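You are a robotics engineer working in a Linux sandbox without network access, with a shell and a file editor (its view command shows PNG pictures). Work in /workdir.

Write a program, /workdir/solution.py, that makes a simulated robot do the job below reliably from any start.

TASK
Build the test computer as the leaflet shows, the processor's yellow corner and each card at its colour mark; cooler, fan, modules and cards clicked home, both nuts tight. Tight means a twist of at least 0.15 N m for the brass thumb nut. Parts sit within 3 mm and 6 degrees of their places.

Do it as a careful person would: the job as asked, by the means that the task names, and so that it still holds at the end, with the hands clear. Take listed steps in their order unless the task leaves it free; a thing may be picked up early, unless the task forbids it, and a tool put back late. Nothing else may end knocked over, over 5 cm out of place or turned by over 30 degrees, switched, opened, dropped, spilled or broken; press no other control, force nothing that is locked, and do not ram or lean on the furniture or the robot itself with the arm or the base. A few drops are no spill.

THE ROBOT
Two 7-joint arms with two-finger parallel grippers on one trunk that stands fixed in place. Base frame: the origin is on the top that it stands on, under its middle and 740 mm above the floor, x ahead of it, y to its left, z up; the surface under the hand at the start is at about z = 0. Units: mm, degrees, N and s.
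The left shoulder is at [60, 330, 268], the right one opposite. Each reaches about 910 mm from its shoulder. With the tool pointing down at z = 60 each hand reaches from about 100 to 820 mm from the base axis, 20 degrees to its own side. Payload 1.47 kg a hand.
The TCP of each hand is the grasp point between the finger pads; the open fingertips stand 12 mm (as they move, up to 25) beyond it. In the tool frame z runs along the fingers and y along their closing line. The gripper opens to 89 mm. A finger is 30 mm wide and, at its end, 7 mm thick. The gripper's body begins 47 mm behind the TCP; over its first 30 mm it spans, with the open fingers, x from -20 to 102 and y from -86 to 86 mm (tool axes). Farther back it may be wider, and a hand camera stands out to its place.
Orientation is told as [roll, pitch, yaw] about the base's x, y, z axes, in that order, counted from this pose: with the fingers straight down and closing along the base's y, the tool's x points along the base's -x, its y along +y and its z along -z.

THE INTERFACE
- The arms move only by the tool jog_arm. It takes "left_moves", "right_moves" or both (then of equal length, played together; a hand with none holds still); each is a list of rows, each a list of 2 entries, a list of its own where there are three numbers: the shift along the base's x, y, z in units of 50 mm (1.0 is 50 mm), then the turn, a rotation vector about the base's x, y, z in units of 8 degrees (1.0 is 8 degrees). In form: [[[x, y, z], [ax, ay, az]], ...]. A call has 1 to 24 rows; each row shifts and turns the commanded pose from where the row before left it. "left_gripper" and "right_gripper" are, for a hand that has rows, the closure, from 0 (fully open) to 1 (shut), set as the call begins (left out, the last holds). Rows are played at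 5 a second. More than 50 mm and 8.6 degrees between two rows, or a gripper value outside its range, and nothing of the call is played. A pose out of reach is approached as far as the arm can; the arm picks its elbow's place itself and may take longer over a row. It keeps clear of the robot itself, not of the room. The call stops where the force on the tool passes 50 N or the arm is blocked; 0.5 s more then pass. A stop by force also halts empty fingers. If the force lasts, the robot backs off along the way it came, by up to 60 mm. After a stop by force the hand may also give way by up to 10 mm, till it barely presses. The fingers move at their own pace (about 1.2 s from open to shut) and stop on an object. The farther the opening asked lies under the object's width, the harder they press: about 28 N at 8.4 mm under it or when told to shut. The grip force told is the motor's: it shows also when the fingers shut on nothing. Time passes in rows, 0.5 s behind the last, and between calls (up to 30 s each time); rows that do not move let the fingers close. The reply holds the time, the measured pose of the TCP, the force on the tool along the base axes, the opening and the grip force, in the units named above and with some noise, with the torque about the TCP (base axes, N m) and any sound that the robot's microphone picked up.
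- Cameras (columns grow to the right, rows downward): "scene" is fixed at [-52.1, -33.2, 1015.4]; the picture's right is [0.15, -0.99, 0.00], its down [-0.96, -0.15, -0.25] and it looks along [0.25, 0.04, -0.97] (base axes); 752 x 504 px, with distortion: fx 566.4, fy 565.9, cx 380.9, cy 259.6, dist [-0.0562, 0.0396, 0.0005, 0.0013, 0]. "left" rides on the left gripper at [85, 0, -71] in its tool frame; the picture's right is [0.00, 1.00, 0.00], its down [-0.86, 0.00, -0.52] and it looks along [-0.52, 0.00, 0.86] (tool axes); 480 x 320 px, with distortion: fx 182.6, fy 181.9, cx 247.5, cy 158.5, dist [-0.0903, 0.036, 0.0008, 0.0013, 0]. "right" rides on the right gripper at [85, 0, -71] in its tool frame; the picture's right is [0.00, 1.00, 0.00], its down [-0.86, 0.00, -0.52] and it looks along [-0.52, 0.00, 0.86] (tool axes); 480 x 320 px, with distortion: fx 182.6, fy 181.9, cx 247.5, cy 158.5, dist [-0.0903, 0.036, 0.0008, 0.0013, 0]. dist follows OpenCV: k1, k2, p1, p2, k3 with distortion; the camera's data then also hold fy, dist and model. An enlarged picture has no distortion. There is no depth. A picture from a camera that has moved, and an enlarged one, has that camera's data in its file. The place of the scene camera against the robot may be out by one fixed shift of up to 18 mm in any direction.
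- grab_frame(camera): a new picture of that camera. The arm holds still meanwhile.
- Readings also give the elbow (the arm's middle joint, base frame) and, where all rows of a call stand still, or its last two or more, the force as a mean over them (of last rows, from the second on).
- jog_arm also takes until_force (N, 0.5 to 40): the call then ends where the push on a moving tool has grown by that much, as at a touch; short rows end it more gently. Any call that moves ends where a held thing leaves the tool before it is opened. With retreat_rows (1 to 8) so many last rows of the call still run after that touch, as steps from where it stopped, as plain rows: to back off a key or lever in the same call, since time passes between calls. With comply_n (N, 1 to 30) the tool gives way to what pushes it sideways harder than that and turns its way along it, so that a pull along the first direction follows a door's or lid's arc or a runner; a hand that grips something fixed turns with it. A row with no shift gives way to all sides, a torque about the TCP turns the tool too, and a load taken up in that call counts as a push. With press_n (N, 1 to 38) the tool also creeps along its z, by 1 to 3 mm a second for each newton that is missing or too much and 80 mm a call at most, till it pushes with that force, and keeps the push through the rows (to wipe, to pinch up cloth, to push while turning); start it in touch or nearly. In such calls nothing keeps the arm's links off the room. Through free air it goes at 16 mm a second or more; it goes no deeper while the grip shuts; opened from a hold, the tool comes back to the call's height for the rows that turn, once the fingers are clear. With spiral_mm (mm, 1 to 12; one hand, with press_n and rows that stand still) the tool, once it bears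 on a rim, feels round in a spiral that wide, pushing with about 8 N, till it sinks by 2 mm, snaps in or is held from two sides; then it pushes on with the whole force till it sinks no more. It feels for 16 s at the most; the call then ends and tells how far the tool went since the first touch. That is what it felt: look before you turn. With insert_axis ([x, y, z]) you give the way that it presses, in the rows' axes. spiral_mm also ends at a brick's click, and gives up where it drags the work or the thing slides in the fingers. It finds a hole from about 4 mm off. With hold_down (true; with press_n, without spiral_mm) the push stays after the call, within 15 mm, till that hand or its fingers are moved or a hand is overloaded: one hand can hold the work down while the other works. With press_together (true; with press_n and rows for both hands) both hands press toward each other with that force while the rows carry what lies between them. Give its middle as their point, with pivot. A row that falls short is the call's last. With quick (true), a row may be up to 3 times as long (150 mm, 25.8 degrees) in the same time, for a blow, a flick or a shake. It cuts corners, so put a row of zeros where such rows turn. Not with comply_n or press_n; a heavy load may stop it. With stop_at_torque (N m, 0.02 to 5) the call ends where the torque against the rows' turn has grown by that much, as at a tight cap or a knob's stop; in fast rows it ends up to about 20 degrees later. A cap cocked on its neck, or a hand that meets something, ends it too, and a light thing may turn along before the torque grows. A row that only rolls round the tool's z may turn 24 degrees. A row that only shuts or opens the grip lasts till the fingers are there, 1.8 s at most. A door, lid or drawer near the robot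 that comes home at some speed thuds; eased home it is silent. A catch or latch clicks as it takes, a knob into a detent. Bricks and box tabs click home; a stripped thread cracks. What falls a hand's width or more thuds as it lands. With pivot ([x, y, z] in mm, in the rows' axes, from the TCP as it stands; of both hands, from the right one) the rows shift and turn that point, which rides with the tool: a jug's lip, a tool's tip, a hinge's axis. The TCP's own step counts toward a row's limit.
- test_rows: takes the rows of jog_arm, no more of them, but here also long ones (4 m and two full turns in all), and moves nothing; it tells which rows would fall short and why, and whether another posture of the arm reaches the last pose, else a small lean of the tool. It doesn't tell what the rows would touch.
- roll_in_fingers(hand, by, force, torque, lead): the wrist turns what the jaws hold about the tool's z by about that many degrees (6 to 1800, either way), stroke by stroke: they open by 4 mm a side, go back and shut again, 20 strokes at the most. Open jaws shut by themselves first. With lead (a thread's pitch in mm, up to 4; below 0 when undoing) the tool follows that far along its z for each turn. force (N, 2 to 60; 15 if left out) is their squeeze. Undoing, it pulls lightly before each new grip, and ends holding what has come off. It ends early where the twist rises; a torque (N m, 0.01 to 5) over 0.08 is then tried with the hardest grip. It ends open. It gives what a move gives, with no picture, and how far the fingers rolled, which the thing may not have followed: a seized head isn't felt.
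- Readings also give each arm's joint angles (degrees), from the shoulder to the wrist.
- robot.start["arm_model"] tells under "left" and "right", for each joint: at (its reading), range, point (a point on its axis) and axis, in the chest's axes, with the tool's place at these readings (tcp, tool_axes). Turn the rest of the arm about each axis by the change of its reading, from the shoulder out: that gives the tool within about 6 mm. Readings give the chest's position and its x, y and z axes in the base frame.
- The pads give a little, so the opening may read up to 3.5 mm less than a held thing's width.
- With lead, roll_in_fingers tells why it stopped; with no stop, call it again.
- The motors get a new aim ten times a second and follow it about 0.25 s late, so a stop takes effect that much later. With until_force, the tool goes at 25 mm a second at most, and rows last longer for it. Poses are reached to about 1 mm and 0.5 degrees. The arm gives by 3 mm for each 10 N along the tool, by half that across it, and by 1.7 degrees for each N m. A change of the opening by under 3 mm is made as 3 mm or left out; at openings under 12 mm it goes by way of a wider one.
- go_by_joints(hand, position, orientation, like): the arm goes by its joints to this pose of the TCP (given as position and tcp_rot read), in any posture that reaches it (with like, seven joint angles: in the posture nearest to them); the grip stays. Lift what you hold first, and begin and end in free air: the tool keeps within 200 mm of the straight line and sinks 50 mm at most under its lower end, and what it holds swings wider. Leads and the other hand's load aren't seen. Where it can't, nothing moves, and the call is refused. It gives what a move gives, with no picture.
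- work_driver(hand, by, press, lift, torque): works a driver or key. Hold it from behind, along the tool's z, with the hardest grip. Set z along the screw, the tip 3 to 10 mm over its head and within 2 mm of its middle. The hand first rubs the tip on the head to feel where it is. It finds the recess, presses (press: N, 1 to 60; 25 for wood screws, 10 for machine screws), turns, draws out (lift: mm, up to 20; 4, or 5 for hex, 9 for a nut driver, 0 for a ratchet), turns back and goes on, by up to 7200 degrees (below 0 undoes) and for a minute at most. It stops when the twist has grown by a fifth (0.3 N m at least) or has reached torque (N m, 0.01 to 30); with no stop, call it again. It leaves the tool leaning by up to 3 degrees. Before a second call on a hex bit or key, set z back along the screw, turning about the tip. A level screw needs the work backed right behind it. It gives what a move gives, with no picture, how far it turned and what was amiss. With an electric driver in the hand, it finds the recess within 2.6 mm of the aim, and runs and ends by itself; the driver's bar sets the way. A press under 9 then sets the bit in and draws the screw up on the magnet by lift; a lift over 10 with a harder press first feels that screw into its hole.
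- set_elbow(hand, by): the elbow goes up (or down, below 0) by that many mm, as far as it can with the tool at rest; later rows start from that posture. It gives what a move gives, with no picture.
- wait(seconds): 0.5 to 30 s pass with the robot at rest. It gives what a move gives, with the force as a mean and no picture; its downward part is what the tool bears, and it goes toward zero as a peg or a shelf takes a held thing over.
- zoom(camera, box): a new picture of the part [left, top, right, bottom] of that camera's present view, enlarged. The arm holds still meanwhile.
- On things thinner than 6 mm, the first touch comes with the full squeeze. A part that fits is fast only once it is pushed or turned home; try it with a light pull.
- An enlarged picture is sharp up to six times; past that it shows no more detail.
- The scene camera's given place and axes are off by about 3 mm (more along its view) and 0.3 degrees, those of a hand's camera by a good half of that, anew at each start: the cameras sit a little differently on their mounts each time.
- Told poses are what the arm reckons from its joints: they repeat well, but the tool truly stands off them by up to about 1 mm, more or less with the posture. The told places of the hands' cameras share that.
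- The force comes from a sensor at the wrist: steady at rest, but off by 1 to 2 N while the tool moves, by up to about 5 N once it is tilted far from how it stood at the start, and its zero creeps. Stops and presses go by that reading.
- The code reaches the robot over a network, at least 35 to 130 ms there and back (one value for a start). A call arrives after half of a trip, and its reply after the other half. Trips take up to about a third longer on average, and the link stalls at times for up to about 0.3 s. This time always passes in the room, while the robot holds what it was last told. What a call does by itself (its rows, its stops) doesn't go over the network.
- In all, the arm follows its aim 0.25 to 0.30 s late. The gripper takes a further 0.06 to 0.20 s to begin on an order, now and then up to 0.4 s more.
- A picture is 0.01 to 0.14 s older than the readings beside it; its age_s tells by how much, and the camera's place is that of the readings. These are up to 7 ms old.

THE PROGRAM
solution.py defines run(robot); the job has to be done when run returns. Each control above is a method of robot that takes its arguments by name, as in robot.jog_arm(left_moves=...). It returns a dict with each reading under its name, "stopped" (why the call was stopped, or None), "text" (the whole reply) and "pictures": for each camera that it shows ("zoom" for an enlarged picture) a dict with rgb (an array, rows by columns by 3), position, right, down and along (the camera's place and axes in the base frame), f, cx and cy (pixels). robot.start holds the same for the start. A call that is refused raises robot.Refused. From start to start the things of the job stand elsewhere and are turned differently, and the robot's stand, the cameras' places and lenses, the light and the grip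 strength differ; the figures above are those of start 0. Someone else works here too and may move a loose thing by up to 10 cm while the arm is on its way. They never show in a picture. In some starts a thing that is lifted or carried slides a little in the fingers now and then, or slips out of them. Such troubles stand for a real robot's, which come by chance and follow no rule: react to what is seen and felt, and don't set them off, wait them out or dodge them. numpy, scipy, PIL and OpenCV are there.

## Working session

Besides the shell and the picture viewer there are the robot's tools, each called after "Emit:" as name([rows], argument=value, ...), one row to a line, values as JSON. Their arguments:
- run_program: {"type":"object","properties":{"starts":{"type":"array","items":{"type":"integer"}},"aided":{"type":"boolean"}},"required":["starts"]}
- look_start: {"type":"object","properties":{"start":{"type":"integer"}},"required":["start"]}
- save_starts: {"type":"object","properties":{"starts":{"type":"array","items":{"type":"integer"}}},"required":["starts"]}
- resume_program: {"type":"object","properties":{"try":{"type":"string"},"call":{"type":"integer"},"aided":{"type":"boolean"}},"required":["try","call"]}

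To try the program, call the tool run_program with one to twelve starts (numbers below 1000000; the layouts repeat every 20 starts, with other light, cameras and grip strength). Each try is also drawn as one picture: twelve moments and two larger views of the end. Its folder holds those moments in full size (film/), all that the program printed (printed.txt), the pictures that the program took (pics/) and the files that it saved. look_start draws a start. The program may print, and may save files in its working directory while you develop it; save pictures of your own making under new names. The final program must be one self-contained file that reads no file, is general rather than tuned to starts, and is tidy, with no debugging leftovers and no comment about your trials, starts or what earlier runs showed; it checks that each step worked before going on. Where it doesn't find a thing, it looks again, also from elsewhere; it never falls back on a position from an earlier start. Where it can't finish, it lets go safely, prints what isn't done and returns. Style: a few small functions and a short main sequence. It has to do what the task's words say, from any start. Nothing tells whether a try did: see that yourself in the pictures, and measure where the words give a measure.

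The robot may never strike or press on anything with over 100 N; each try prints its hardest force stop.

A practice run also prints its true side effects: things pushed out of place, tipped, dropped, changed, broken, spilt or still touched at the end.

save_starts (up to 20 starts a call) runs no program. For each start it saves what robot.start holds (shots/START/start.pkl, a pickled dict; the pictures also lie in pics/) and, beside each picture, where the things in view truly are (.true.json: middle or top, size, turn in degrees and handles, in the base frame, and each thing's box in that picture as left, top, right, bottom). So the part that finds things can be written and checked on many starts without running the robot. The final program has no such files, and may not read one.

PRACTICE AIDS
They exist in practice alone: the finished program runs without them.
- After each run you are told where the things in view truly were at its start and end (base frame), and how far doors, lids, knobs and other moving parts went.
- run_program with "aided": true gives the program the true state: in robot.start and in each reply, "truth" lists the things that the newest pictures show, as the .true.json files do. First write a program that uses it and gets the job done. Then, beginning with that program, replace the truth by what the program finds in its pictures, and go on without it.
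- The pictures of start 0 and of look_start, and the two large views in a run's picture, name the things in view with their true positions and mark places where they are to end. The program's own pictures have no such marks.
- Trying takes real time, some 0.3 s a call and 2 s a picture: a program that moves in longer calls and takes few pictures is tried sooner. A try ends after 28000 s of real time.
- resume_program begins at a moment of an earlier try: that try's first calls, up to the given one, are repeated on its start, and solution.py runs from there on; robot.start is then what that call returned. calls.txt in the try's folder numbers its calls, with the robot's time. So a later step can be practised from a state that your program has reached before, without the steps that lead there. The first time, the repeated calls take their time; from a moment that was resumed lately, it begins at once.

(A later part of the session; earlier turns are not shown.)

Emit:
run_program(starts=[3])

```text
start 3: the program ran to its end; ended at 3 s after 9 calls; force stops 0; side effects: none; picture: runs/002_start3/film.png
truly, at the start (base frame, mm): test computer chassis middle [267.0, 17.0, 59.0], turned 156.0 degrees; processor middle [333.0, -198.0, 22.0], turned -87.0 degrees; clamp bar middle [325.0, 250.0, 23.0], turned -22.0 degrees; processor cooler middle [406.0, -210.0, 35.0], turned -87.0 degrees; cooler fan middle [336.0, -270.0, 20.0], turned -87.0 degrees; regulator module middle [407.0, -320.0, 33.0], turned -87.0 degrees; memory module middle [279.0, -226.0, 28.0], turned -87.0 degrees; memory module middle [247.0, -227.0, 28.0], turned -87.0 degrees; video card middle [375.0, 377.0, 52.0], turned -112.0 degrees; sound card middle [359.0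, 335.0, 52.0], turned -112.0 degrees; modem card middle [342.0, 293.0, 52.0], turned -112.0 degrees; brass thumb nut middle [363.0, -362.0, 10.0], turned -175.0 degrees; brass thumb nut middle [296.0, -333.0, 18.0], turned -97.0 degrees; computer leaflet middle [610.0, 14.0, 133.0], turned -88.0 degrees; chip holder middle [346.0, -258.0, 14.0], turned -87.0 degrees; card holder middle [353.0, 314.0, 14.0], turned -112.0 degrees
truly, at the end (base frame, mm): test computer chassis middle [267.0, 17.0, 59.0], turned 156.0 degrees; processor middle [333.0, -198.0, 22.0], turned -87.0 degrees; clamp bar middle [325.0, 250.0, 23.0], turned -22.0 degrees; processor cooler middle [406.0, -210.0, 35.0], turned -87.0 degrees; cooler fan middle [336.0, -270.0, 20.0], turned -87.0 degrees; regulator module middle [407.0, -320.0, 33.0], turned -87.0 degrees; memory module middle [279.0, -226.0, 28.0], turned -87.0 degrees; memory module middle [247.0, -227.0, 28.0], turned -87.0 degrees; video card middle [375.0, 377.0, 52.0], turned -112.0 degrees; sound card middle [359.0, 335.0, 52.0], turned -112.0 degrees; modem card middle [342.0, 293.0, 52.0], turned -112.0 degrees; brass thumb nut middle [363.0, -362.0, 10.0], turned -175.0 degrees; brass thumb nut middle [296.0, -333.0, 18.0], turned -97.0 degrees; card holder middle [353.0, 314.0, 14.0], turned -112.0 degrees; chip holder middle [346.0, -258.0, 14.0], turned -87.0 degrees
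to 58 N
chest position: [0.1, -0.1, 267.9]
chest axes: [[1.0, 0.0, 0.0], [0.0, 1.0, 0.0], [0.0, 0.0, 1.0]]
head pan, tilt: [4.3, 64.0]
hardest press of base, trunk or arm so far: 53 N
stops so far: 1
stopped in row 7 (right hand): the arm was blocked (forearm on something outside); the commanded pose is now the measured one
dict_keys(['stopped', 'text', 'clock', 'left_position', 'left_tcp_rot', 'left_contact_force', 'left_wrist_torque', 'left_finger_gap', 'left_grasp_force', 'left_joint angles', 'left_elbow', 'right_position', 'right_tcp_rot', 'right_contact_force', 'right_wrist_torque', 'right_finger_gap', 'right_grasp_force', 'right_joint angles', 'right_elbow', "left joints allow a turn about the tool's z of", "right joints allow a turn about the tool's z of", 'the right forearm leant on something, up to 58 N', 'chest position', 'chest axes', 'head pan, tilt', 'hardest press of base, trunk or arm so far', 'stops so far', 'stopped in row 7 (right hand)', 'pictures'])
{}
taken
6.07 times; it has an f, cx and cy of its own
{'zoom': {'position': array([-90.5,   5.3, 770.8]), 'right': array([ 0.0754, -0.9972,  0.    ]), 'down': array([-0.8965, -0.0678, -0.4378]), 'along': array([ 0.4365,  0.033 , -0.8991]), 'f': 2423.8, 'cx': 530.9, 'cy': 1419.8, 'age_s': 0.026, 'rgb': (503, 752, 3)}}
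6.17 times; it has an f, cx and cy of its own
{'zoom': {'position': array([-90.5,   5.3, 770.8]), 'right': array([ 0.0754, -0.9972,  0.    ]), 'down': array([-0.8965, -0.0678, -0.4378]), 'along': array([ 0.4365,  0.033 , -0.8991]), 'f': 2464.0, 'cx': 532.0, 'cy': 965.5, 'age_s': 0.02, 'rgb': (503, 752, 3)}}
6.07 times; it has an f, cx and cy of its own
{'zoom': {'position': array([-90.5,   5.3, 770.8]), 'right': array([ 0.0754, -0.9972,  0.    ]), 'down': array([-0.8965, -0.0678, -0.4378]), 'along': array([ 0.4365,  0.033 , -0.8991]), 'f': 2421.3, 'cx': -116.8, 'cy': 1418.8, 'age_s': 0.023, 'rgb': (503, 752, 3)}}
6.15 times; it has an f, cx and cy of its own
{'zoom': {'position': array([-90.5,   5.3, 770.8]), 'right': array([ 0.0754, -0.9972,  0.    ]), 'down': array([-0.8965, -0.0678, -0.4378]), 'along': array([ 0.4365,  0.033 , -0.8991]), 'f': 2456.3, 'cx': -121.6, 'cy': 964.1, 'age_s': 0.016, 'rgb': (503, 752, 3)}}
{'zoom': {'position': array([-90.5,   5.3, 770.8]), 'right': array([ 0.0754, -0.9972,  0.    ]), 'down': array([-0.8965, -0.0678, -0.4378]), 'along': array([ 0.4365,  0.033 , -0.8991]), 'f': 1175.2, 'cx': 349.2, 'cy': 220.8, 'age_s': 0.043, 'rgb': (503, 752, 3)}}
```

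```bash
cd /workdir; ls runs/002_start3 runs/002_start3/*/; head -30 runs/002_start3/printed.txt; cat runs/002_start3/calls.txt
```

```text
runs/002_start3:
calls.txt
film
film.png
pics
printed.txt
solution.py

runs/002_start3/film/:
00_0s.png
01_0s.png
02_0s.png
03_3s.png
04_3s.png
05_3s.png
06_3s.png
07_3s.png
08_3s.png
09_3s.png
10_3s.png
11_3s.png

runs/002_start3/pics/:
000_left.json
000_left.png
000_right.json
000_right.png
000_scene.json
000_scene.png
002_scene.json
002_scene.png
003_zoom.json
003_zoom.png
004_zoom.json
004_zoom.png
005_zoom.json
005_zoom.png
006_zoom.json
006_zoom.png
007_zoom.json
007_zoom.png
008_zoom.json
008_zoom.png
009_zoom.json
009_zoom.png
[453.2, 94.3, 267.9] [458.3, -307.3, 259.1]
clock: 2.9
left_position: [353.8, 390.8, 300.5]
left_tcp_rot: [-0.5, -0.3, 0.1]
left_contact_force: [0.1, 0.3, -0.2]
left_wrist_torque: [-0.04, 0.01, -0.02]
left_finger_gap: 88.9
left_grasp_force: 0.2
left_joint angles: [23.9, -40.8, -26.2, 136.0, -16.4, 81.8, -174.1]
left_elbow: [-73.1, 414.1, 520.9]
right_position: [423.3, -470.0, 290.3]
right_tcp_rot: [-0.3, 0.3, 0.5]
right_contact_force: [0.4, -0.1, 0.3]
right_wrist_torque: [0.02, 0.05, 0.0]
right_finger_gap: 88.9
right_grasp_force: 0.0
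right_joint angles: [56.4, -41.7, -57.8, 121.7, -34.7, 85.1, -170.4]
right_elbow: [1.0, -499.0, 505.9]
left joints allow a turn about the tool's z of: [70.0, -360.0]
right joints allow a turn about the tool's z of: [360.0, -30.0]
the right forearm leant on something, up to 58 N
chest position: [0.1, -0.1, 267.9]
chest axes: [[1.0, 0.0, 0.0], [0.0, 1.0, 0.0], [0.0, 0.0, 1.0]]
head pan, tilt: [4.3, 64.0]
hardest press of base, trunk or arm so far: 53 N
stops so far: 1
stopped in row 7 (right hand): the arm was blocked (forearm on something outside); the commanded pose is now the measured one
dict_keys(['stopped', 'text', 'clock', 'left_position', 'left_tcp_rot', 'left_contact_force', 'left_wrist_torque', 'left_finger_gap', 'left_grasp_force', 'left_joint angles', 'left_elbow', 'right_position', 'right_tcp_rot', 'right_contact_force', 'right_wrist_torque', 'right_finger_gap', 'right_grasp_force', 'right_joint angles', 'right_elbow', "left joints allow a turn about the tool's z of", "right joints allow a turn about the tool's z of", 'the right forearm leant on something, up to 58 N', 'chest position', 'chest axes', 'head pan, tilt', 'hardest press of base, trunk or arm so far', 'stops so far', 'stopped in row 7 (right hand)', 'pictures'])
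{}
taken
1 2.9 s jog_arm
2 3.0 s grab_frame
3 3.1 s zoom
4 3.1 s zoom
5 3.2 s zoom
6 3.2 s zoom
7 3.3 s zoom
8 3.4 s zoom
9 3.4 s zoom
```

View /workdir/runs/002_start3/film.png

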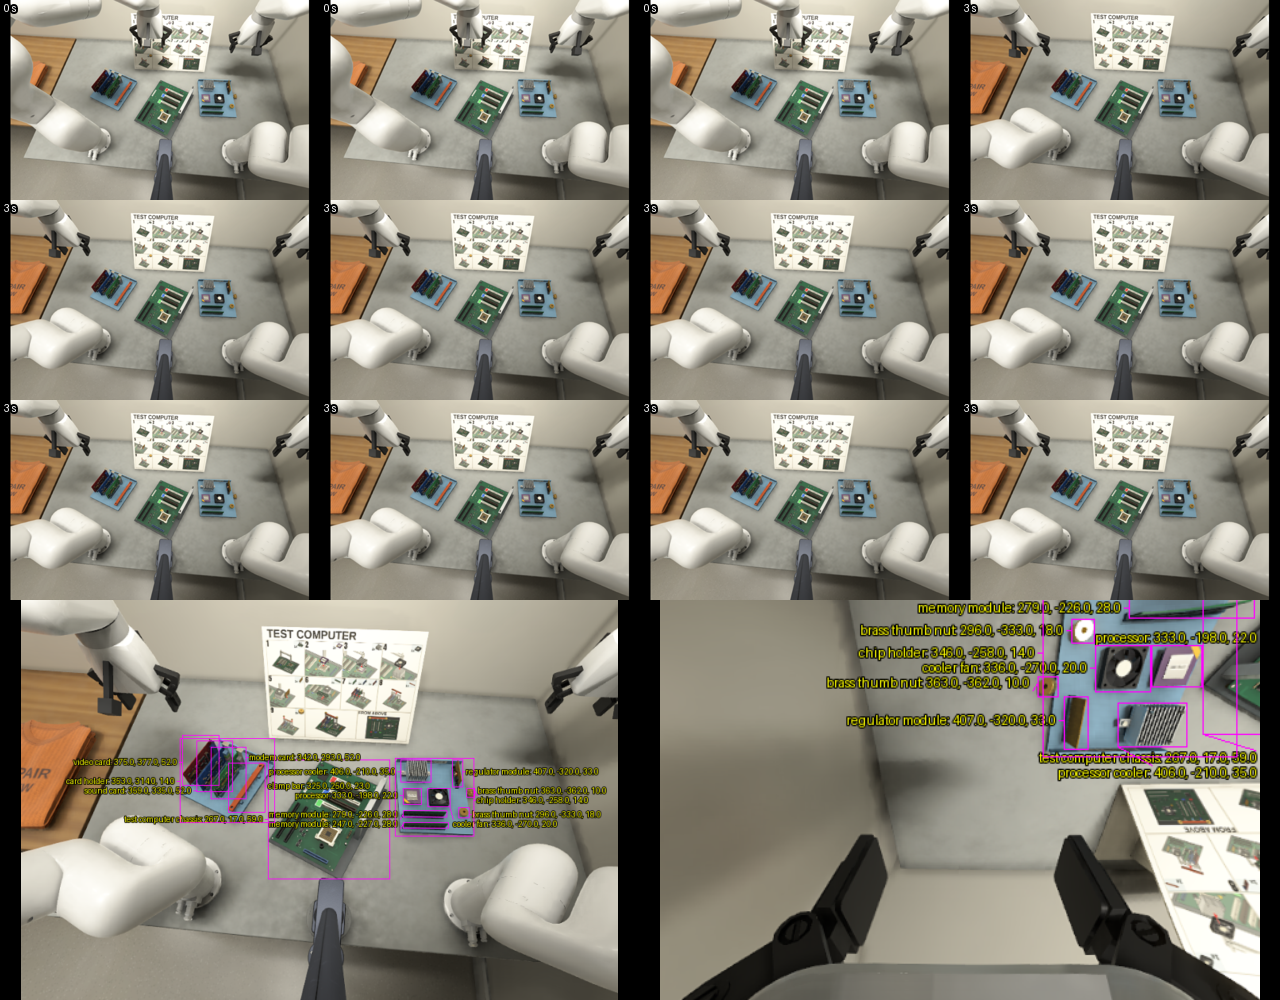

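```bash
cd /workdir; python3 -c "
from PIL import Image
W=Image.new('RGB',(1504,1006))
for k,(x,y) in zip((3,4,5,6),((0,0),(0,1),(1,0),(1,1))):
    W.paste(Image.open(f'runs/002_start3/pics/00{k}_zoom.png'),(x*752,y*503))
W.save('v/a.png')"
```

```text
(no output)
```

View /workdir/v/a.png

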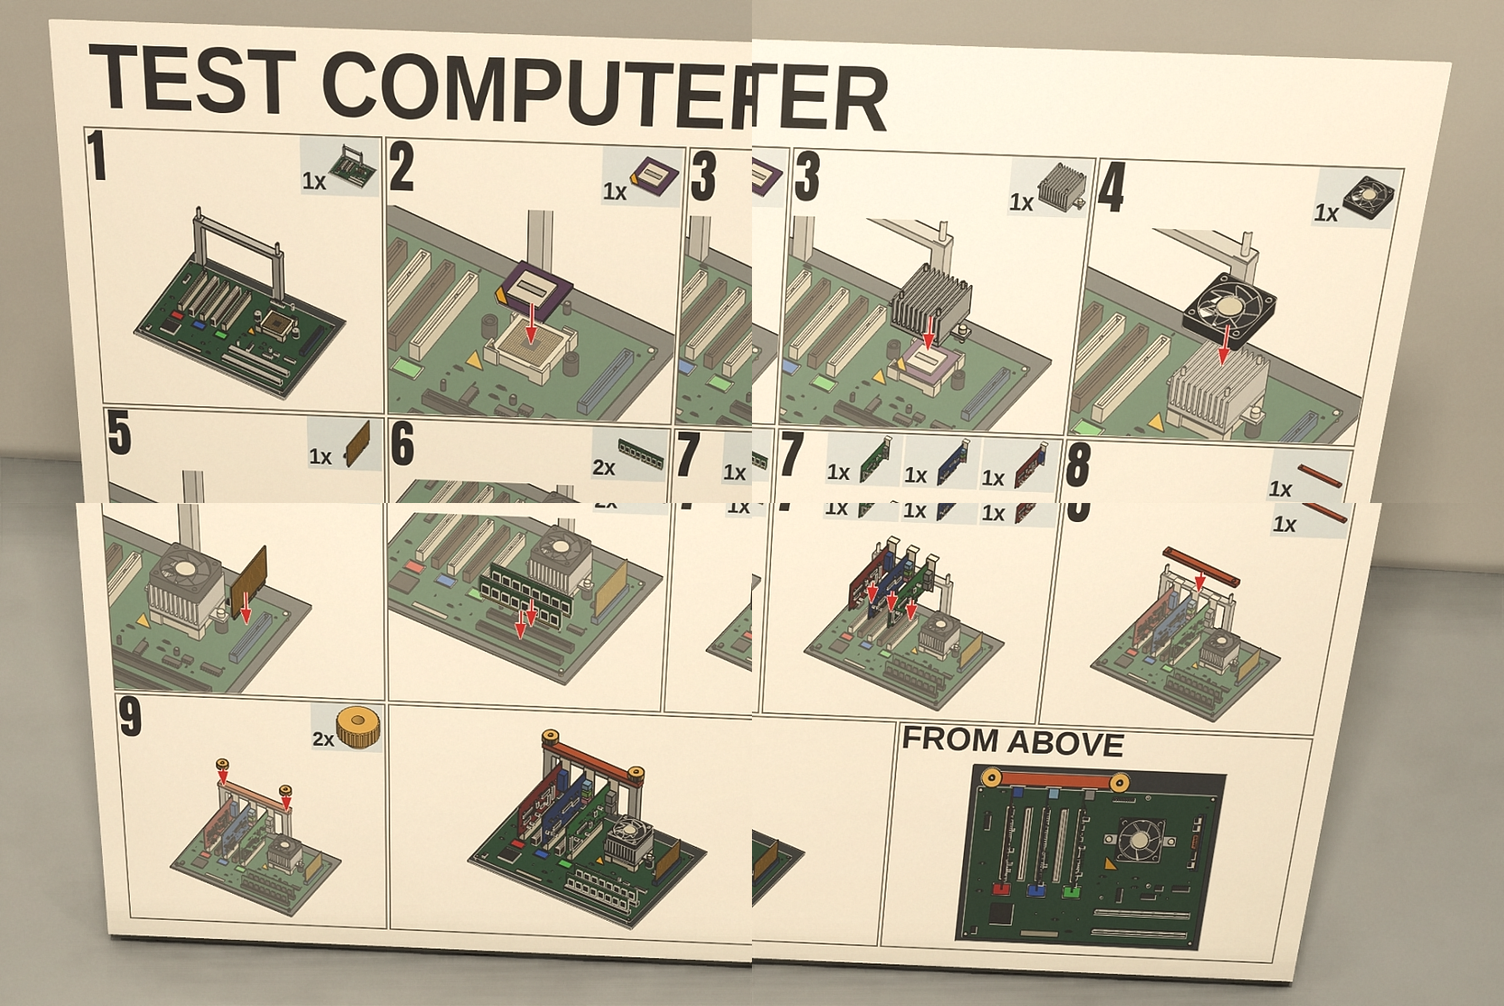

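```bash
cd /workdir; python3 -c "
from PIL import Image
W=Image.new('RGB',(1504,1006))
for k,(x,y) in zip((7,8,9),((0,0),(0,1),(1,0),(1,1))):
    W.paste(Image.open(f'runs/002_start3/pics/00{k}_zoom.png'),(x*752,y*503))
W.save('v/a.png')"
```

```text
(no output)
```

View /workdir/v/a.png

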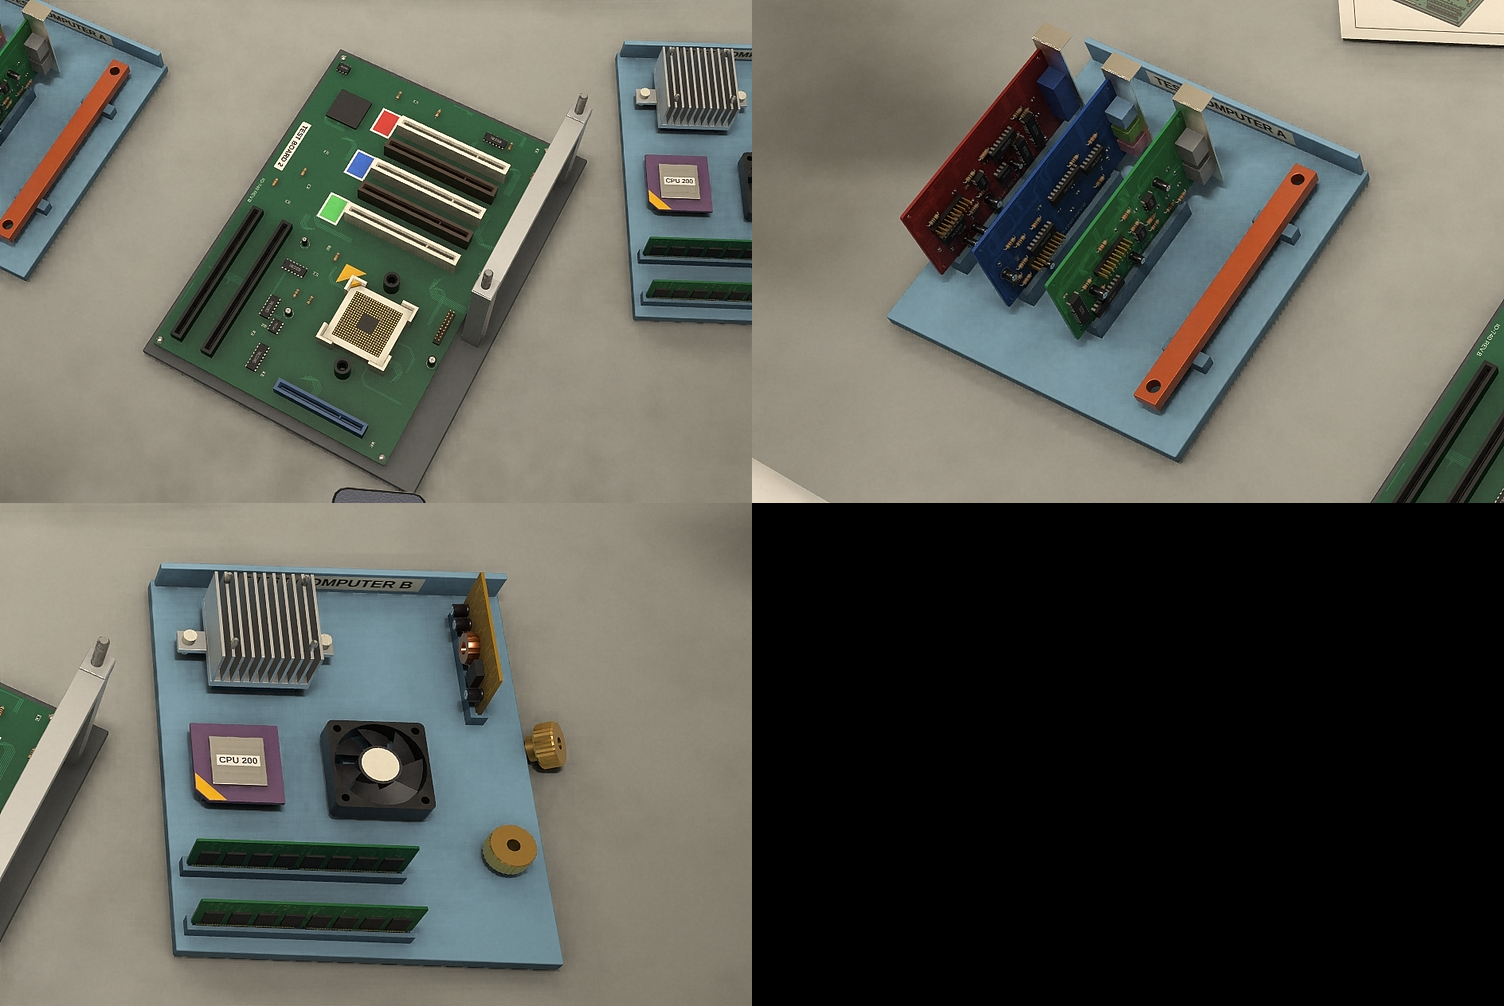

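```bash
cd /workdir; cat > tools.py <<'EOF'
import numpy as np, cv2, json, pickle, glob
from PIL import Image
def load(png):
    c=json.load(open(png[:-4]+'.json'))
    c={k:(np.array(v,float) if isinstance(v,list) else v) for k,v in c.items()}
    c['rgb']=np.array(Image.open(png).convert('RGB'))
    return c
def project(c,P):
    P=np.asarray(P,float)-c['position']
    z=P@c['along']; x=P@c['right']/z; y=P@c['down']/z
    if c.get('dist') is not None:
        k1,k2,p1,p2,k3=c['dist']; r=x*x+y*y; g=1+k1*r+k2*r*r+k3*r**3
        x,y=x*g+2*p1*x*y+p2*(r+2*x*x), y*g+p1*(r+2*y*y)+2*p2*x*y
    return np.stack([c['f']*x+c['cx'],c.get('fy',c['f'])*y+c['cy']],-1)
def ray(c,uv):
    uv=np.asarray(uv,float)
    x=(uv[...,0]-c['cx'])/c['f']; y=(uv[...,1]-c['cy'])/c.get('fy',c['f'])
    if c.get('dist') is not None:
        k1,k2,p1,p2,k3=c['dist']; x0,y0=x,y
        for _ in range(10):
            r=x*x+y*y; g=1+k1*r+k2*r*r+k3*r**3
            x,y=(x0-2*p1*x*y-p2*(r+2*x*x))/g,(y0-p1*(r+2*y*y)-2*p2*x*y)/g
    d=x[...,None]*c['right']+y[...,None]*c['down']+c['along']
    return d/np.linalg.norm(d,axis=-1,keepdims=True)
def plane_view(c,origin,ex,ey,xr,yr,res):
    xs=np.arange(xr[0],xr[1],res); ys=np.arange(yr[1],yr[0],-res)
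    P=np.asarray(origin,float)+xs[None,:,None]*np.asarray(ex,float)+ys[:,None,None]*np.asarray(ey,float)
    uv=project(c,P).astype(np.float32)
    return cv2.remap(c['rgb'],uv[...,0],uv[...,1],cv2.INTER_CUBIC)
def montage(ims,cols,out):
    ims=[np.array(Image.open(i).convert('RGB')) if isinstance(i,str) else i for i in ims]
    h=max(i.shape[0] for i in ims); w=max(i.shape[1] for i in ims)
    rows=(len(ims)+cols-1)//cols
    W=np.zeros((rows*h,cols*w,3),np.uint8)
    for k,i in enumerate(ims):
        W[k//cols*h:k//cols*h+i.shape[0],k%cols*w:k%cols*w+i.shape[1]]=i
    Image.fromarray(W).save(out)
EOF
python3 -c "
from tools import *
ims=[]
for s in range(20):
    c=load(f'shots/{s}/pics/000_scene.png')
    im=plane_view(c,[0,0,0],[0,-1,0],[1,0,0],(-520,760),(0,800),3.2)
    for y in (500,600,700): cv2.line(im,(int((y+520)/3.2),0),(int((y+520)/3.2),250),(255,0,0),1)
    cv2.putText(im,str(s),(3,15),0,0.5,(255,255,0),2)
    ims.append(im)
    d=pickle.load(open(f'shots/{s}/start.pkl','rb'))
    print(s,c['position'],c['f'],c['rgb'].shape,d['pictures']['left']['f'],d['pictures']['left']['rgb'].shape,d['left_position'],d['right_position'],d['right_elbow'],d['right_tcp_rot'])
montage(ims,4,'v/a.png')
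"
```

```text
0 [ -52.1  -33.2 1015.4] 566.4 (504, 752, 3) 182.6 (320, 480, 3) [458.0, 65.5, 228.0] [404.0, -225.7, 275.8] [65.0, -484.0, 523.2] [0.0, 0.1, 0.0]
1 [ -30.6   73.2 1011.2] 625.5 (504, 752, 3) 182.6 (320, 480, 3) [351.3, 173.2, 329.2] [364.8, -143.2, 357.5] [34.0, -408.0, 554.1] [0.0, 0.0, 0.2]
2 [  60.4  107.8 1009.4] 546.3 (504, 752, 3) 182.6 (320, 480, 3) [369.4, 130.7, 349.0] [344.1, -186.8, 337.7] [15.1, -453.9, 535.0] [0.0, 0.0, 0.0]
3 [-90.5   5.2 770.8] 399.2 (504, 752, 3) 182.6 (320, 480, 3) [453.2, 94.3, 267.9] [458.3, -307.3, 259.1] [63.1, -467.2, 532.1] [0.0, 0.0, 0.0]
4 [-91.9  -2.3 769.5] 409.1 (504, 752, 3) 182.6 (320, 480, 3) [372.8, 120.4, 306.2] [388.4, -251.6, 340.8] [51.0, -500.1, 512.0] [-0.1, -0.1, 0.1]
5 [  43.4  -41.8 1010.8] 515.9 (504, 752, 3) 182.6 (320, 480, 3) [374.5, 115.6, 350.4] [453.2, -189.9, 259.9] [122.0, -458.1, 530.0] [0.0, 0.1, 0.0]
6 [ -96.2 -425.   803.3] 564.3 (504, 752, 3) 182.6 (320, 480, 3) [464.0, 202.7, 282.8] [349.4, -176.5, 338.3] [21.7, -445.9, 539.0] [0.0, 0.0, 0.1]
7 [ -27.2  142.3 1001. ] 618.1 (504, 752, 3) 182.6 (320, 480, 3) [357.5, 160.4, 339.5] [366.6, -137.0, 323.7] [41.0, -412.0, 552.9] [0.0, 0.0, 0.1]
8 [-152.  -431.1  849. ] 556.8 (504, 752, 3) 182.6 (320, 480, 3) [540.1, 16.0, 273.5] [467.9, -373.1, 251.1] [59.9, -499.0, 513.0] [0.0, 0.0, 0.0]
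9 [-180.5  267.4  841.6] 650.7 (504, 752, 3) 182.6 (320, 480, 3) [390.1, -35.9, 311.4] [279.3, -430.4, 278.8] [-46.0, -158.0, 485.9] [0.1, 0.0, 0.0]
10 [-140.8 -464.5  777.6] 627.3 (504, 752, 3) 182.6 (320, 480, 3) [452.9, 94.0, 261.4] [369.6, -278.6, 304.7] [30.0, -528.0, 488.0] [-0.2, -0.1, 0.0]
11 [ 101.2  -15.3 1033.7] 650.7 (504, 752, 3) 182.6 (320, 480, 3) [458.1, 67.2, 253.8] [444.6, -365.2, 298.9] [40.9, -228.1, 547.2] [0.0, 0.0, 0.0]
12 [-382.9  732.1  989.8] 650.7 (504, 752, 3) 182.6 (320, 480, 3) [532.5, 350.0, 249.2] [370.4, -127.3, 313.7] [47.1, -405.9, 555.9] [0.0, 0.1, -0.1]
13 [  28.   -23.7 1017.2] 532.0 (504, 752, 3) 182.6 (320, 480, 3) [424.5, 185.0, 299.6] [430.5, -169.8, 264.5] [88.9, -423.9, 549.2] [0.0, 0.0, 0.0]
14 [ -12.    84.3 1022.1] 650.7 (504, 752, 3) 182.6 (320, 480, 3) [371.0, 126.6, 355.7] [417.2, -201.3, 285.4] [77.0, -459.9, 534.9] [0.0, 0.0, 0.0]
15 [ 90.5 700.  650.4] 541.0 (504, 752, 3) 182.6 (320, 480, 3) [385.2, 72.1, 315.5] [369.8, -277.9, 305.6] [31.0, -528.0, 488.9] [-0.1, -0.2, 0.1]
16 [-79.3  17.3 984. ] 650.7 (504, 752, 3) 182.6 (320, 480, 3) [443.5, 133.0, 252.2] [394.6, -241.6, 291.5] [55.1, -498.1, 512.9] [0.0, -0.1, 0.0]
17 [  45.8 -144.9 1027.9] 564.7 (504, 752, 3) 182.6 (320, 480, 3) [387.4, 56.2, 299.0] [373.5, -273.4, 356.1] [38.9, -513.0, 501.9] [-0.1, 0.0, -0.1]
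18 [ 62.8 726.7 710.1] 650.7 (504, 752, 3) 182.6 (320, 480, 3) [496.0, 86.4, 330.6] [379.5, -265.1, 358.2] [45.0, -506.9, 506.9] [0.0, -0.1, 0.0]
19 [  46.3 -237.8  994.7] 495.6 (504, 752, 3) 182.6 (320, 480, 3) [388.7, 47.5, 335.5] [379.3, -265.2, 304.5] [39.1, -515.8, 500.1] [-0.2, -0.1, 0.1]
```

View /workdir/v/a.png

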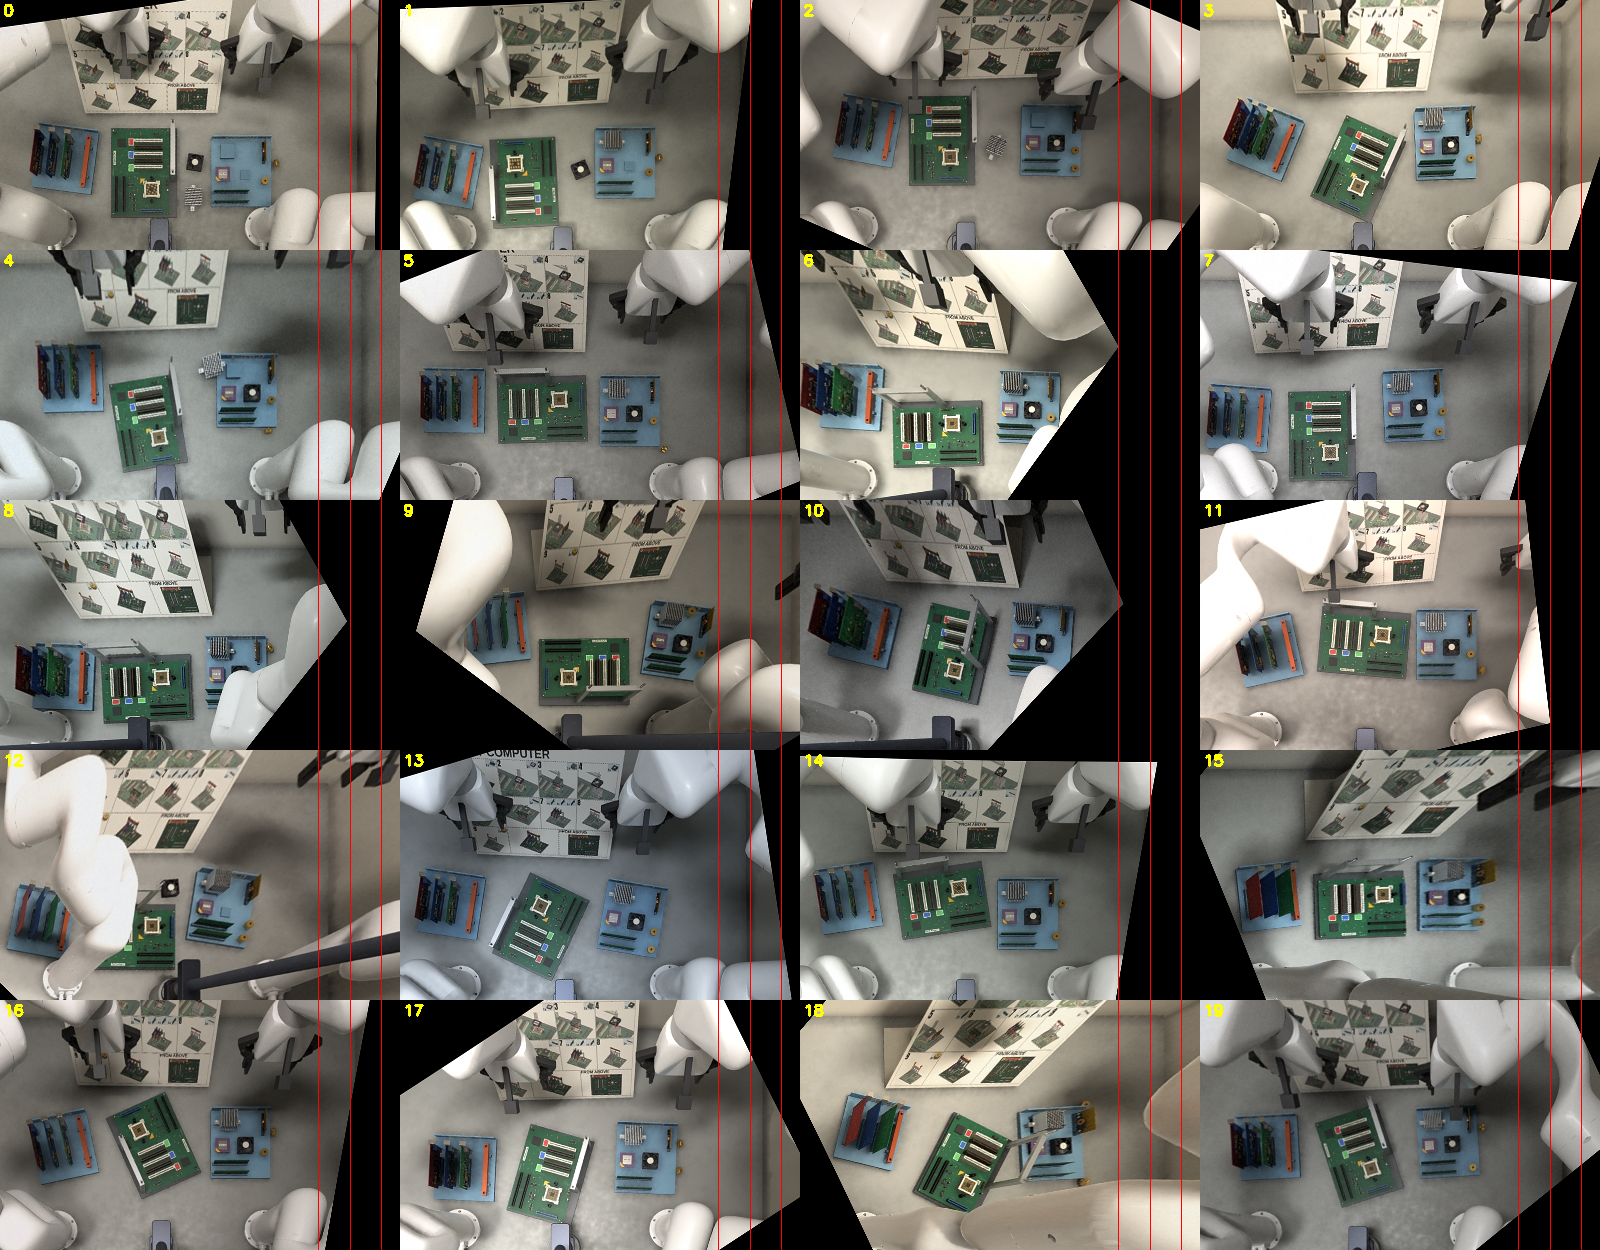

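```bash
cd /workdir; mkdir -p dev; cat > dev/kin.py <<'EOF'
import numpy as np
from scipy.spatial.transform import Rotation as Rot
DOWN=np.diag([-1.,1,-1])
def rot(v): return Rot.from_rotvec(np.asarray(v,float),degrees=True).as_matrix()
def rv(R): return Rot.from_matrix(R).as_rotvec(degrees=True)
def T(p=(0,0,0),R=np.eye(3)):
    M=np.eye(4); M[:3,:3]=R; M[:3,3]=p; return M
def toolR(yaw,tilt=0): return rot([0,0,yaw])@DOWN@rot([0,tilt,0])
class Arm:
    def __init__(s,robot,side):
        s.robot,s.side=robot,side; s.r=robot.start
    def pose(s):
        return T(s.r[s.side+'_position'],Rot.from_euler('xyz',s.r[s.side+'_tcp_rot'],degrees=True).as_matrix()@DOWN)
    def jog(s,rows,grip=None,**k):
        if grip is not None: k[s.side+'_gripper']=grip
        s.r=s.robot.jog_arm(**{s.side+'_moves':rows},**k)
        if s.r['stopped']: print('STOP',s.r['stopped'])
        return s.r
    def line(s,G,step=45,grip=None,**k):
        P=s.pose(); d=G[:3,3]-P[:3,3]; w=rv(G[:3,:3]@P[:3,:3].T)
        n=int(max(1,np.ceil(np.linalg.norm(d)/step),np.ceil(np.linalg.norm(w)/8)))
        rows=[[list(d/n/50),list(w/n/8)]]*n
        for i in range(0,n,24): s.jog(rows[i:i+24],grip,**k)
    def joints(s,G,like=None):
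        k={} if like is None else {'like':list(like)}
        s.r=s.robot.go_by_joints(hand=s.side,position=list(G[:3,3]),orientation=list(Rot.from_matrix(G[:3,:3]@DOWN).as_euler('xyz',degrees=True)),**k)
        if s.r['stopped']: print('STOP',s.r['stopped'])
    def q(s): return s.r[s.side+'_joint angles']
EOF
cat > solution.py <<'EOF'
import sys; sys.path.insert(0,'/workdir/dev')
EOF
cat dev/kin.py > solution.py; cat >> solution.py <<'EOF'
def run(robot):
    R=Arm(robot,'right'); L=Arm(robot,'left')
    L.line(T([350,380,330],toolR(0)))
    R.r=L.r
    R.line(T([400,0,300],toolR(0)))
    print(R.r['text'])
    r=robot.grab_frame(camera='right'); print({k:v for k,v in r['pictures']['right'].items() if k!='rgb'})
    print(r.keys())
    R.line(T([400,0,180],toolR(0)))
    robot.grab_frame(camera='right')
    r=robot.zoom(camera='right',box=[120,0,360,160]); print(r['text'],r['pictures']['zoom']['rgb'].shape)
    r=robot.zoom(camera='right',box=[200,20,280,73]); print(r['text'],r['pictures']['zoom']['rgb'].shape)
    r=robot.zoom(camera='right',box=[200,20,280,173]); print(r['text'],r['pictures']['zoom']['rgb'].shape)
    for yaw in (90,180,-90):
        try:
            R.joints(T([300,0,250],toolR(yaw)))
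            print(R.r['text'])
        except robot.Refused as e: print('refused',e)
    print(robot.test_rows(right_moves=[[[0,0,0],[0,0,10]],[[-5,0,-3],[0,0,0]]]))
EOF
```

```text
(no output)
```

Emit:
run_program(starts=[14], aided=true)

```text
start 14: the program ran to its end; ended at 15 s after 12 calls; force stops 0; side effects: none; picture: runs/003_start14/film.png
truly, at the start (base frame, mm): test computer chassis middle [330.0, 65.0, 59.0], turned -81.0 degrees; processor middle [275.0, -145.0, 22.0], turned -90.0 degrees; clamp bar middle [342.0, 291.0, 23.0], turned 9.0 degrees; processor cooler middle [347.0, -160.0, 35.0], turned -90.0 degrees; cooler fan middle [275.0, -217.0, 20.0], turned -90.0 degrees; regulator module middle [343.0, -270.0, 33.0], turned -90.0 degrees; memory module middle [220.0, -170.0, 28.0], turned -90.0 degrees; memory module middle [188.0, -170.0, 28.0], turned -90.0 degrees; video card middle [322.0, 426.0, 52.0], turned -81.0 degrees; sound card middle [329.0, 382.0, 52.0], turned -81.0 degrees; modem card middle [336.0, 337.0, 52.0], turned -81.0 degrees; brass thumb nut middle [318.0, -309.0, 9.0], turned -171.0 degrees; brass thumb nut middle [213.0, -290.0, 18.0], turned -18.0 degrees; chip holder middle [285.0, -205.0, 14.0], turned -90.0 degrees; computer leaflet middle [580.0, 70.0, 133.0], turned -90.0 degrees; card holder middle [335.0, 360.0, 14.0], turned -81.0 degrees
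truly, at the end (base frame, mm): test computer chassis middle [330.0, 65.0, 59.0], turned -81.0 degrees; processor middle [275.0, -145.0, 22.0], turned -90.0 degrees; clamp bar middle [342.0, 291.0, 23.0], turned 9.0 degrees; processor cooler middle [347.0, -160.0, 35.0], turned -90.0 degrees; cooler fan middle [275.0, -217.0, 20.0], turned -90.0 degrees; regulator module middle [343.0, -270.0, 33.0], turned -90.0 degrees; memory module middle [220.0, -170.0, 28.0], turned -90.0 degrees; memory module middle [188.0, -170.0, 28.0], turned -90.0 degrees; video card middle [322.0, 426.0, 52.0], turned -81.0 degrees; sound card middle [329.0, 382.0, 52.0], turned -81.0 degrees; modem card middle [336.0, 337.0, 52.0], turned -81.0 degrees; brass thumb nut middle [318.0, -309.0, 9.0], turned -171.0 degrees; brass thumb nut middle [213.0, -290.0, 18.0], turned -18.0 degrees; chip holder middle [285.0, -205.0, 14.0], turned -90.0 degrees; card holder middle [335.0, 360.0, 14.0], turned -81.0 degrees; computer leaflet middle [580.0, 70.0, 133.0], turned -90.0 degrees
: "row 2 (row 2: the arm would meet the robot's body; short by 56.0 mm and 0.0 degrees; no clear posture reaches the last pose from here; it does with the tool turned by [-15.0, 3.0, 0.0] degrees about the base axes)", 'truth': [{'name': 'test computer chassis', 'centre': [330.0, 65.0, 59.0], 'size': [284.0, 210.0, 118.0], 'yaw': -81.0, 'tilt': 0, 'foot_top_z': [0.0, 118.0]}, {'name': 'processor', 'centre': [275.0, -145.0, 22.0], 'size': [45.0, 45.0, 5.0], 'yaw': -90.0, 'tilt': 0, 'foot_top_z': [20.0, 25.0]}, {'name': 'clamp bar', 'centre': [342.0, 291.0, 23.0], 'size': [162.0, 14.0, 8.0], 'yaw': 9.0, 'tilt': 0, 'foot_top_z': [19.0, 27.0]}, {'name': 'processor cooler', 'centre': [347.0, -160.0, 35.0], 'size': [82.0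, 52.0, 46.0], 'yaw': -90.0, 'tilt': 0, 'foot_top_z': [12.0, 58.0]}, {'name': 'cooler fan', 'centre': [275.0, -217.0, 20.0], 'size': [50.0, 50.0, 12.0], 'yaw': -90.0, 'tilt': 0, 'foot_top_z': [14.0, 26.0]}, {'name': 'regulator module', 'centre': [343.0, -270.0, 33.0], 'size': [10.0, 66.0, 42.0], 'yaw': -90.0, 'tilt': 4, 'foot_top_z': [12.0, 54.0]}, {'name': 'memory module', 'centre': [220.0, -170.0, 28.0], 'size': [108.0, 4.0, 31.0], 'yaw': -90.0, 'tilt': 2, 'foot_top_z': [12.0, 43.0]}, {'name': 'memory module', 'centre': [188.0, -170.0, 28.0], 'size': [108.0, 4.0, 31.0], 'yaw': -90.0, 'tilt': 2, 'foot_top_z': [12.0, 43.0]}, {'name': 'video card', 'centre': [322.0, 426.0, 52.0], 'size': [18.0, 133.0, 77.0], 'yaw': -81.0, 'tilt': 4, 'foot_top_z': [13.0, 91.0]}, {'name': 'sound card', 'centre': [329.0, 382.0, 52.0], 'size': [18.0, 133.0, 77.0], 'yaw': -81.0, 'tilt': 4, 'foot_top_z': [13.0, 91.0]}, {'name': 'modem card', 'centre': [336.0, 337.0, 52.0], 'size': [18.0, 133.0, 77.0], 'yaw': -81.0, 'tilt': 4, 'foot_top_z': [13.0, 91.0]}, {'name': 'brass thumb nut', 'centre': [318.0, -309.0, 9.0], 'size': [24.0, 24.0, 15.0], 'yaw': -171.0, 'tilt': 22, 'foot_top_z': [-3.0, 22.0]}, {'name': 'brass thumb nut', 'centre': [213.0, -290.0, 18.0], 'size': [24.0, 24.0, 15.0], 'yaw': -18.0, 'tilt': 0, 'foot_top_z': [10.0, 25.0]}, {'name': 'chip holder', 'centre': [285.0, -205.0, 14.0], 'size': [190.0, 220.0, 28.0], 'yaw': -90.0, 'tilt': 0, 'foot_top_z': [0.0, 28.0]}, {'name': 'card holder', 'centre': [335.0, 360.0, 14.0], 'size': [190.0, 200.0, 28.0], 'yaw': -81.0, 'tilt': 0, 'foot_top_z': [0.0, 28.0]}, {'name': 'computer leaflet', 'centre': [580.0, 70.0, 133.0], 'size': [420.0, 193.0, 265.0], 'yaw': -90.0, 'tilt': 0, 'foot_top_z': [0.0, 265.0]}], 'pictures': {}}
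```

```bash
cd /workdir; grep -v -e '^left' -e chest -e head -e contact -e torque -e grasp -e gap runs/003_start14/printed.txt | cut -c1-700 | head -50; ls runs/003_start14/pics; python3 -c "
from tools import *
d='runs/003_start14/pics/'
montage([d+'003_right.png',d+'005_right.png',d+'006_zoom.png',d+'007_zoom.png',d+'008_zoom.png'],3,'v/a.png')"
```

```text
clock: 3.5
right_position: [400.6, 0.3, 299.7]
right_tcp_rot: [-0.2, -0.1, 0.0]
right_joint angles: [91.9, -1.3, -47.2, 106.1, -1.2, 74.9, -134.9]
right_elbow: [98.0, -300.1, 561.9]
right joints allow a turn about the tool's z of: [310.0, -40.0]
{'position': array([315.3,   0.9, 370.1]), 'right': array([-0.0014,  1.    , -0.0039]), 'down': array([0.8563, 0.0032, 0.5164]), 'along': array([ 0.5166, -0.0025, -0.8563]), 'f': 182.6, 'cx': 247.5, 'cy': 158.5, 'fy': 181.9, 'dist': array([-0.0903,  0.036 ,  0.0008,  0.0013,  0.    ]), 'model': 'radial', 'age_s': 0.042}
dict_keys(['stopped', 'text', 'taken', 'truth', 'pictures'])
1.87 times; it has an f, cx and cy of its own (320, 480, 3)
5.46 times; it has an f, cx and cy of its own (320, 480, 3)
1.99 times; it has an f, cx and cy of its own (320, 480, 3)
clock: 10.5
right_position: [300.0, -0.1, 250.1]
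right_tcp_rot: [0.2, -0.1, 89.8]
right_joint angles: [-36.9, -55.1, 65.8, 122.4, 48.5, 88.9, 103.7]
right_elbow: [-94.0, -155.0, 453.1]
clock: 12.4
right_position: [300.1, 0.5, 249.6]
right_tcp_rot: [0.1, 0.2, -179.8]
right_joint angles: [20.0, -14.7, 31.3, 126.4, 8.1, 66.4, 47.0]
right_elbow: [22.0, -314.9, 562.9]
clock: 14.7
right_position: [300.4, 0.2, 249.8]
right_tcp_rot: [-0.1, 0.1, -90.1]
right_joint angles: [59.0, -12.5, -4.7, 126.5, -1.0, 65.9, -35.1]
right_elbow: [56.9, -343.0, 564.9]
{'stopped': None, 'text': "right hand would fall short: row 2 (row 2: the arm would meet the robot's body; short by 56.0 mm and 0.0 degrees; no clear posture reaches the last pose from here; it does with the tool turned by [-15.0, 3.0, 0.0] degrees about the base axes)", 'right hand would fall short': "row 2 (row 2: the arm would meet the robot's body; short by 56.0 mm and 0.0 degrees; no clear posture reaches the last pose from here; it does with the tool turned by [-15.0, 3.0, 0.0] degrees about the base axes)", 'truth': [{'name': 'test computer chassis', 'centre': [330.0, 65.0, 59.0], 'size': [284.0, 210.0, 118.0], 'yaw': -81.0, 'tilt': 0, 'foot_top_z': [0.0, 118.0]}, {'name': 'processor'
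000_left.json
000_left.png
000_right.json
000_right.png
000_scene.json
000_scene.png
003_right.json
003_right.png
005_right.json
005_right.png
006_zoom.json
006_zoom.png
007_zoom.json
007_zoom.png
008_zoom.json
008_zoom.png
```

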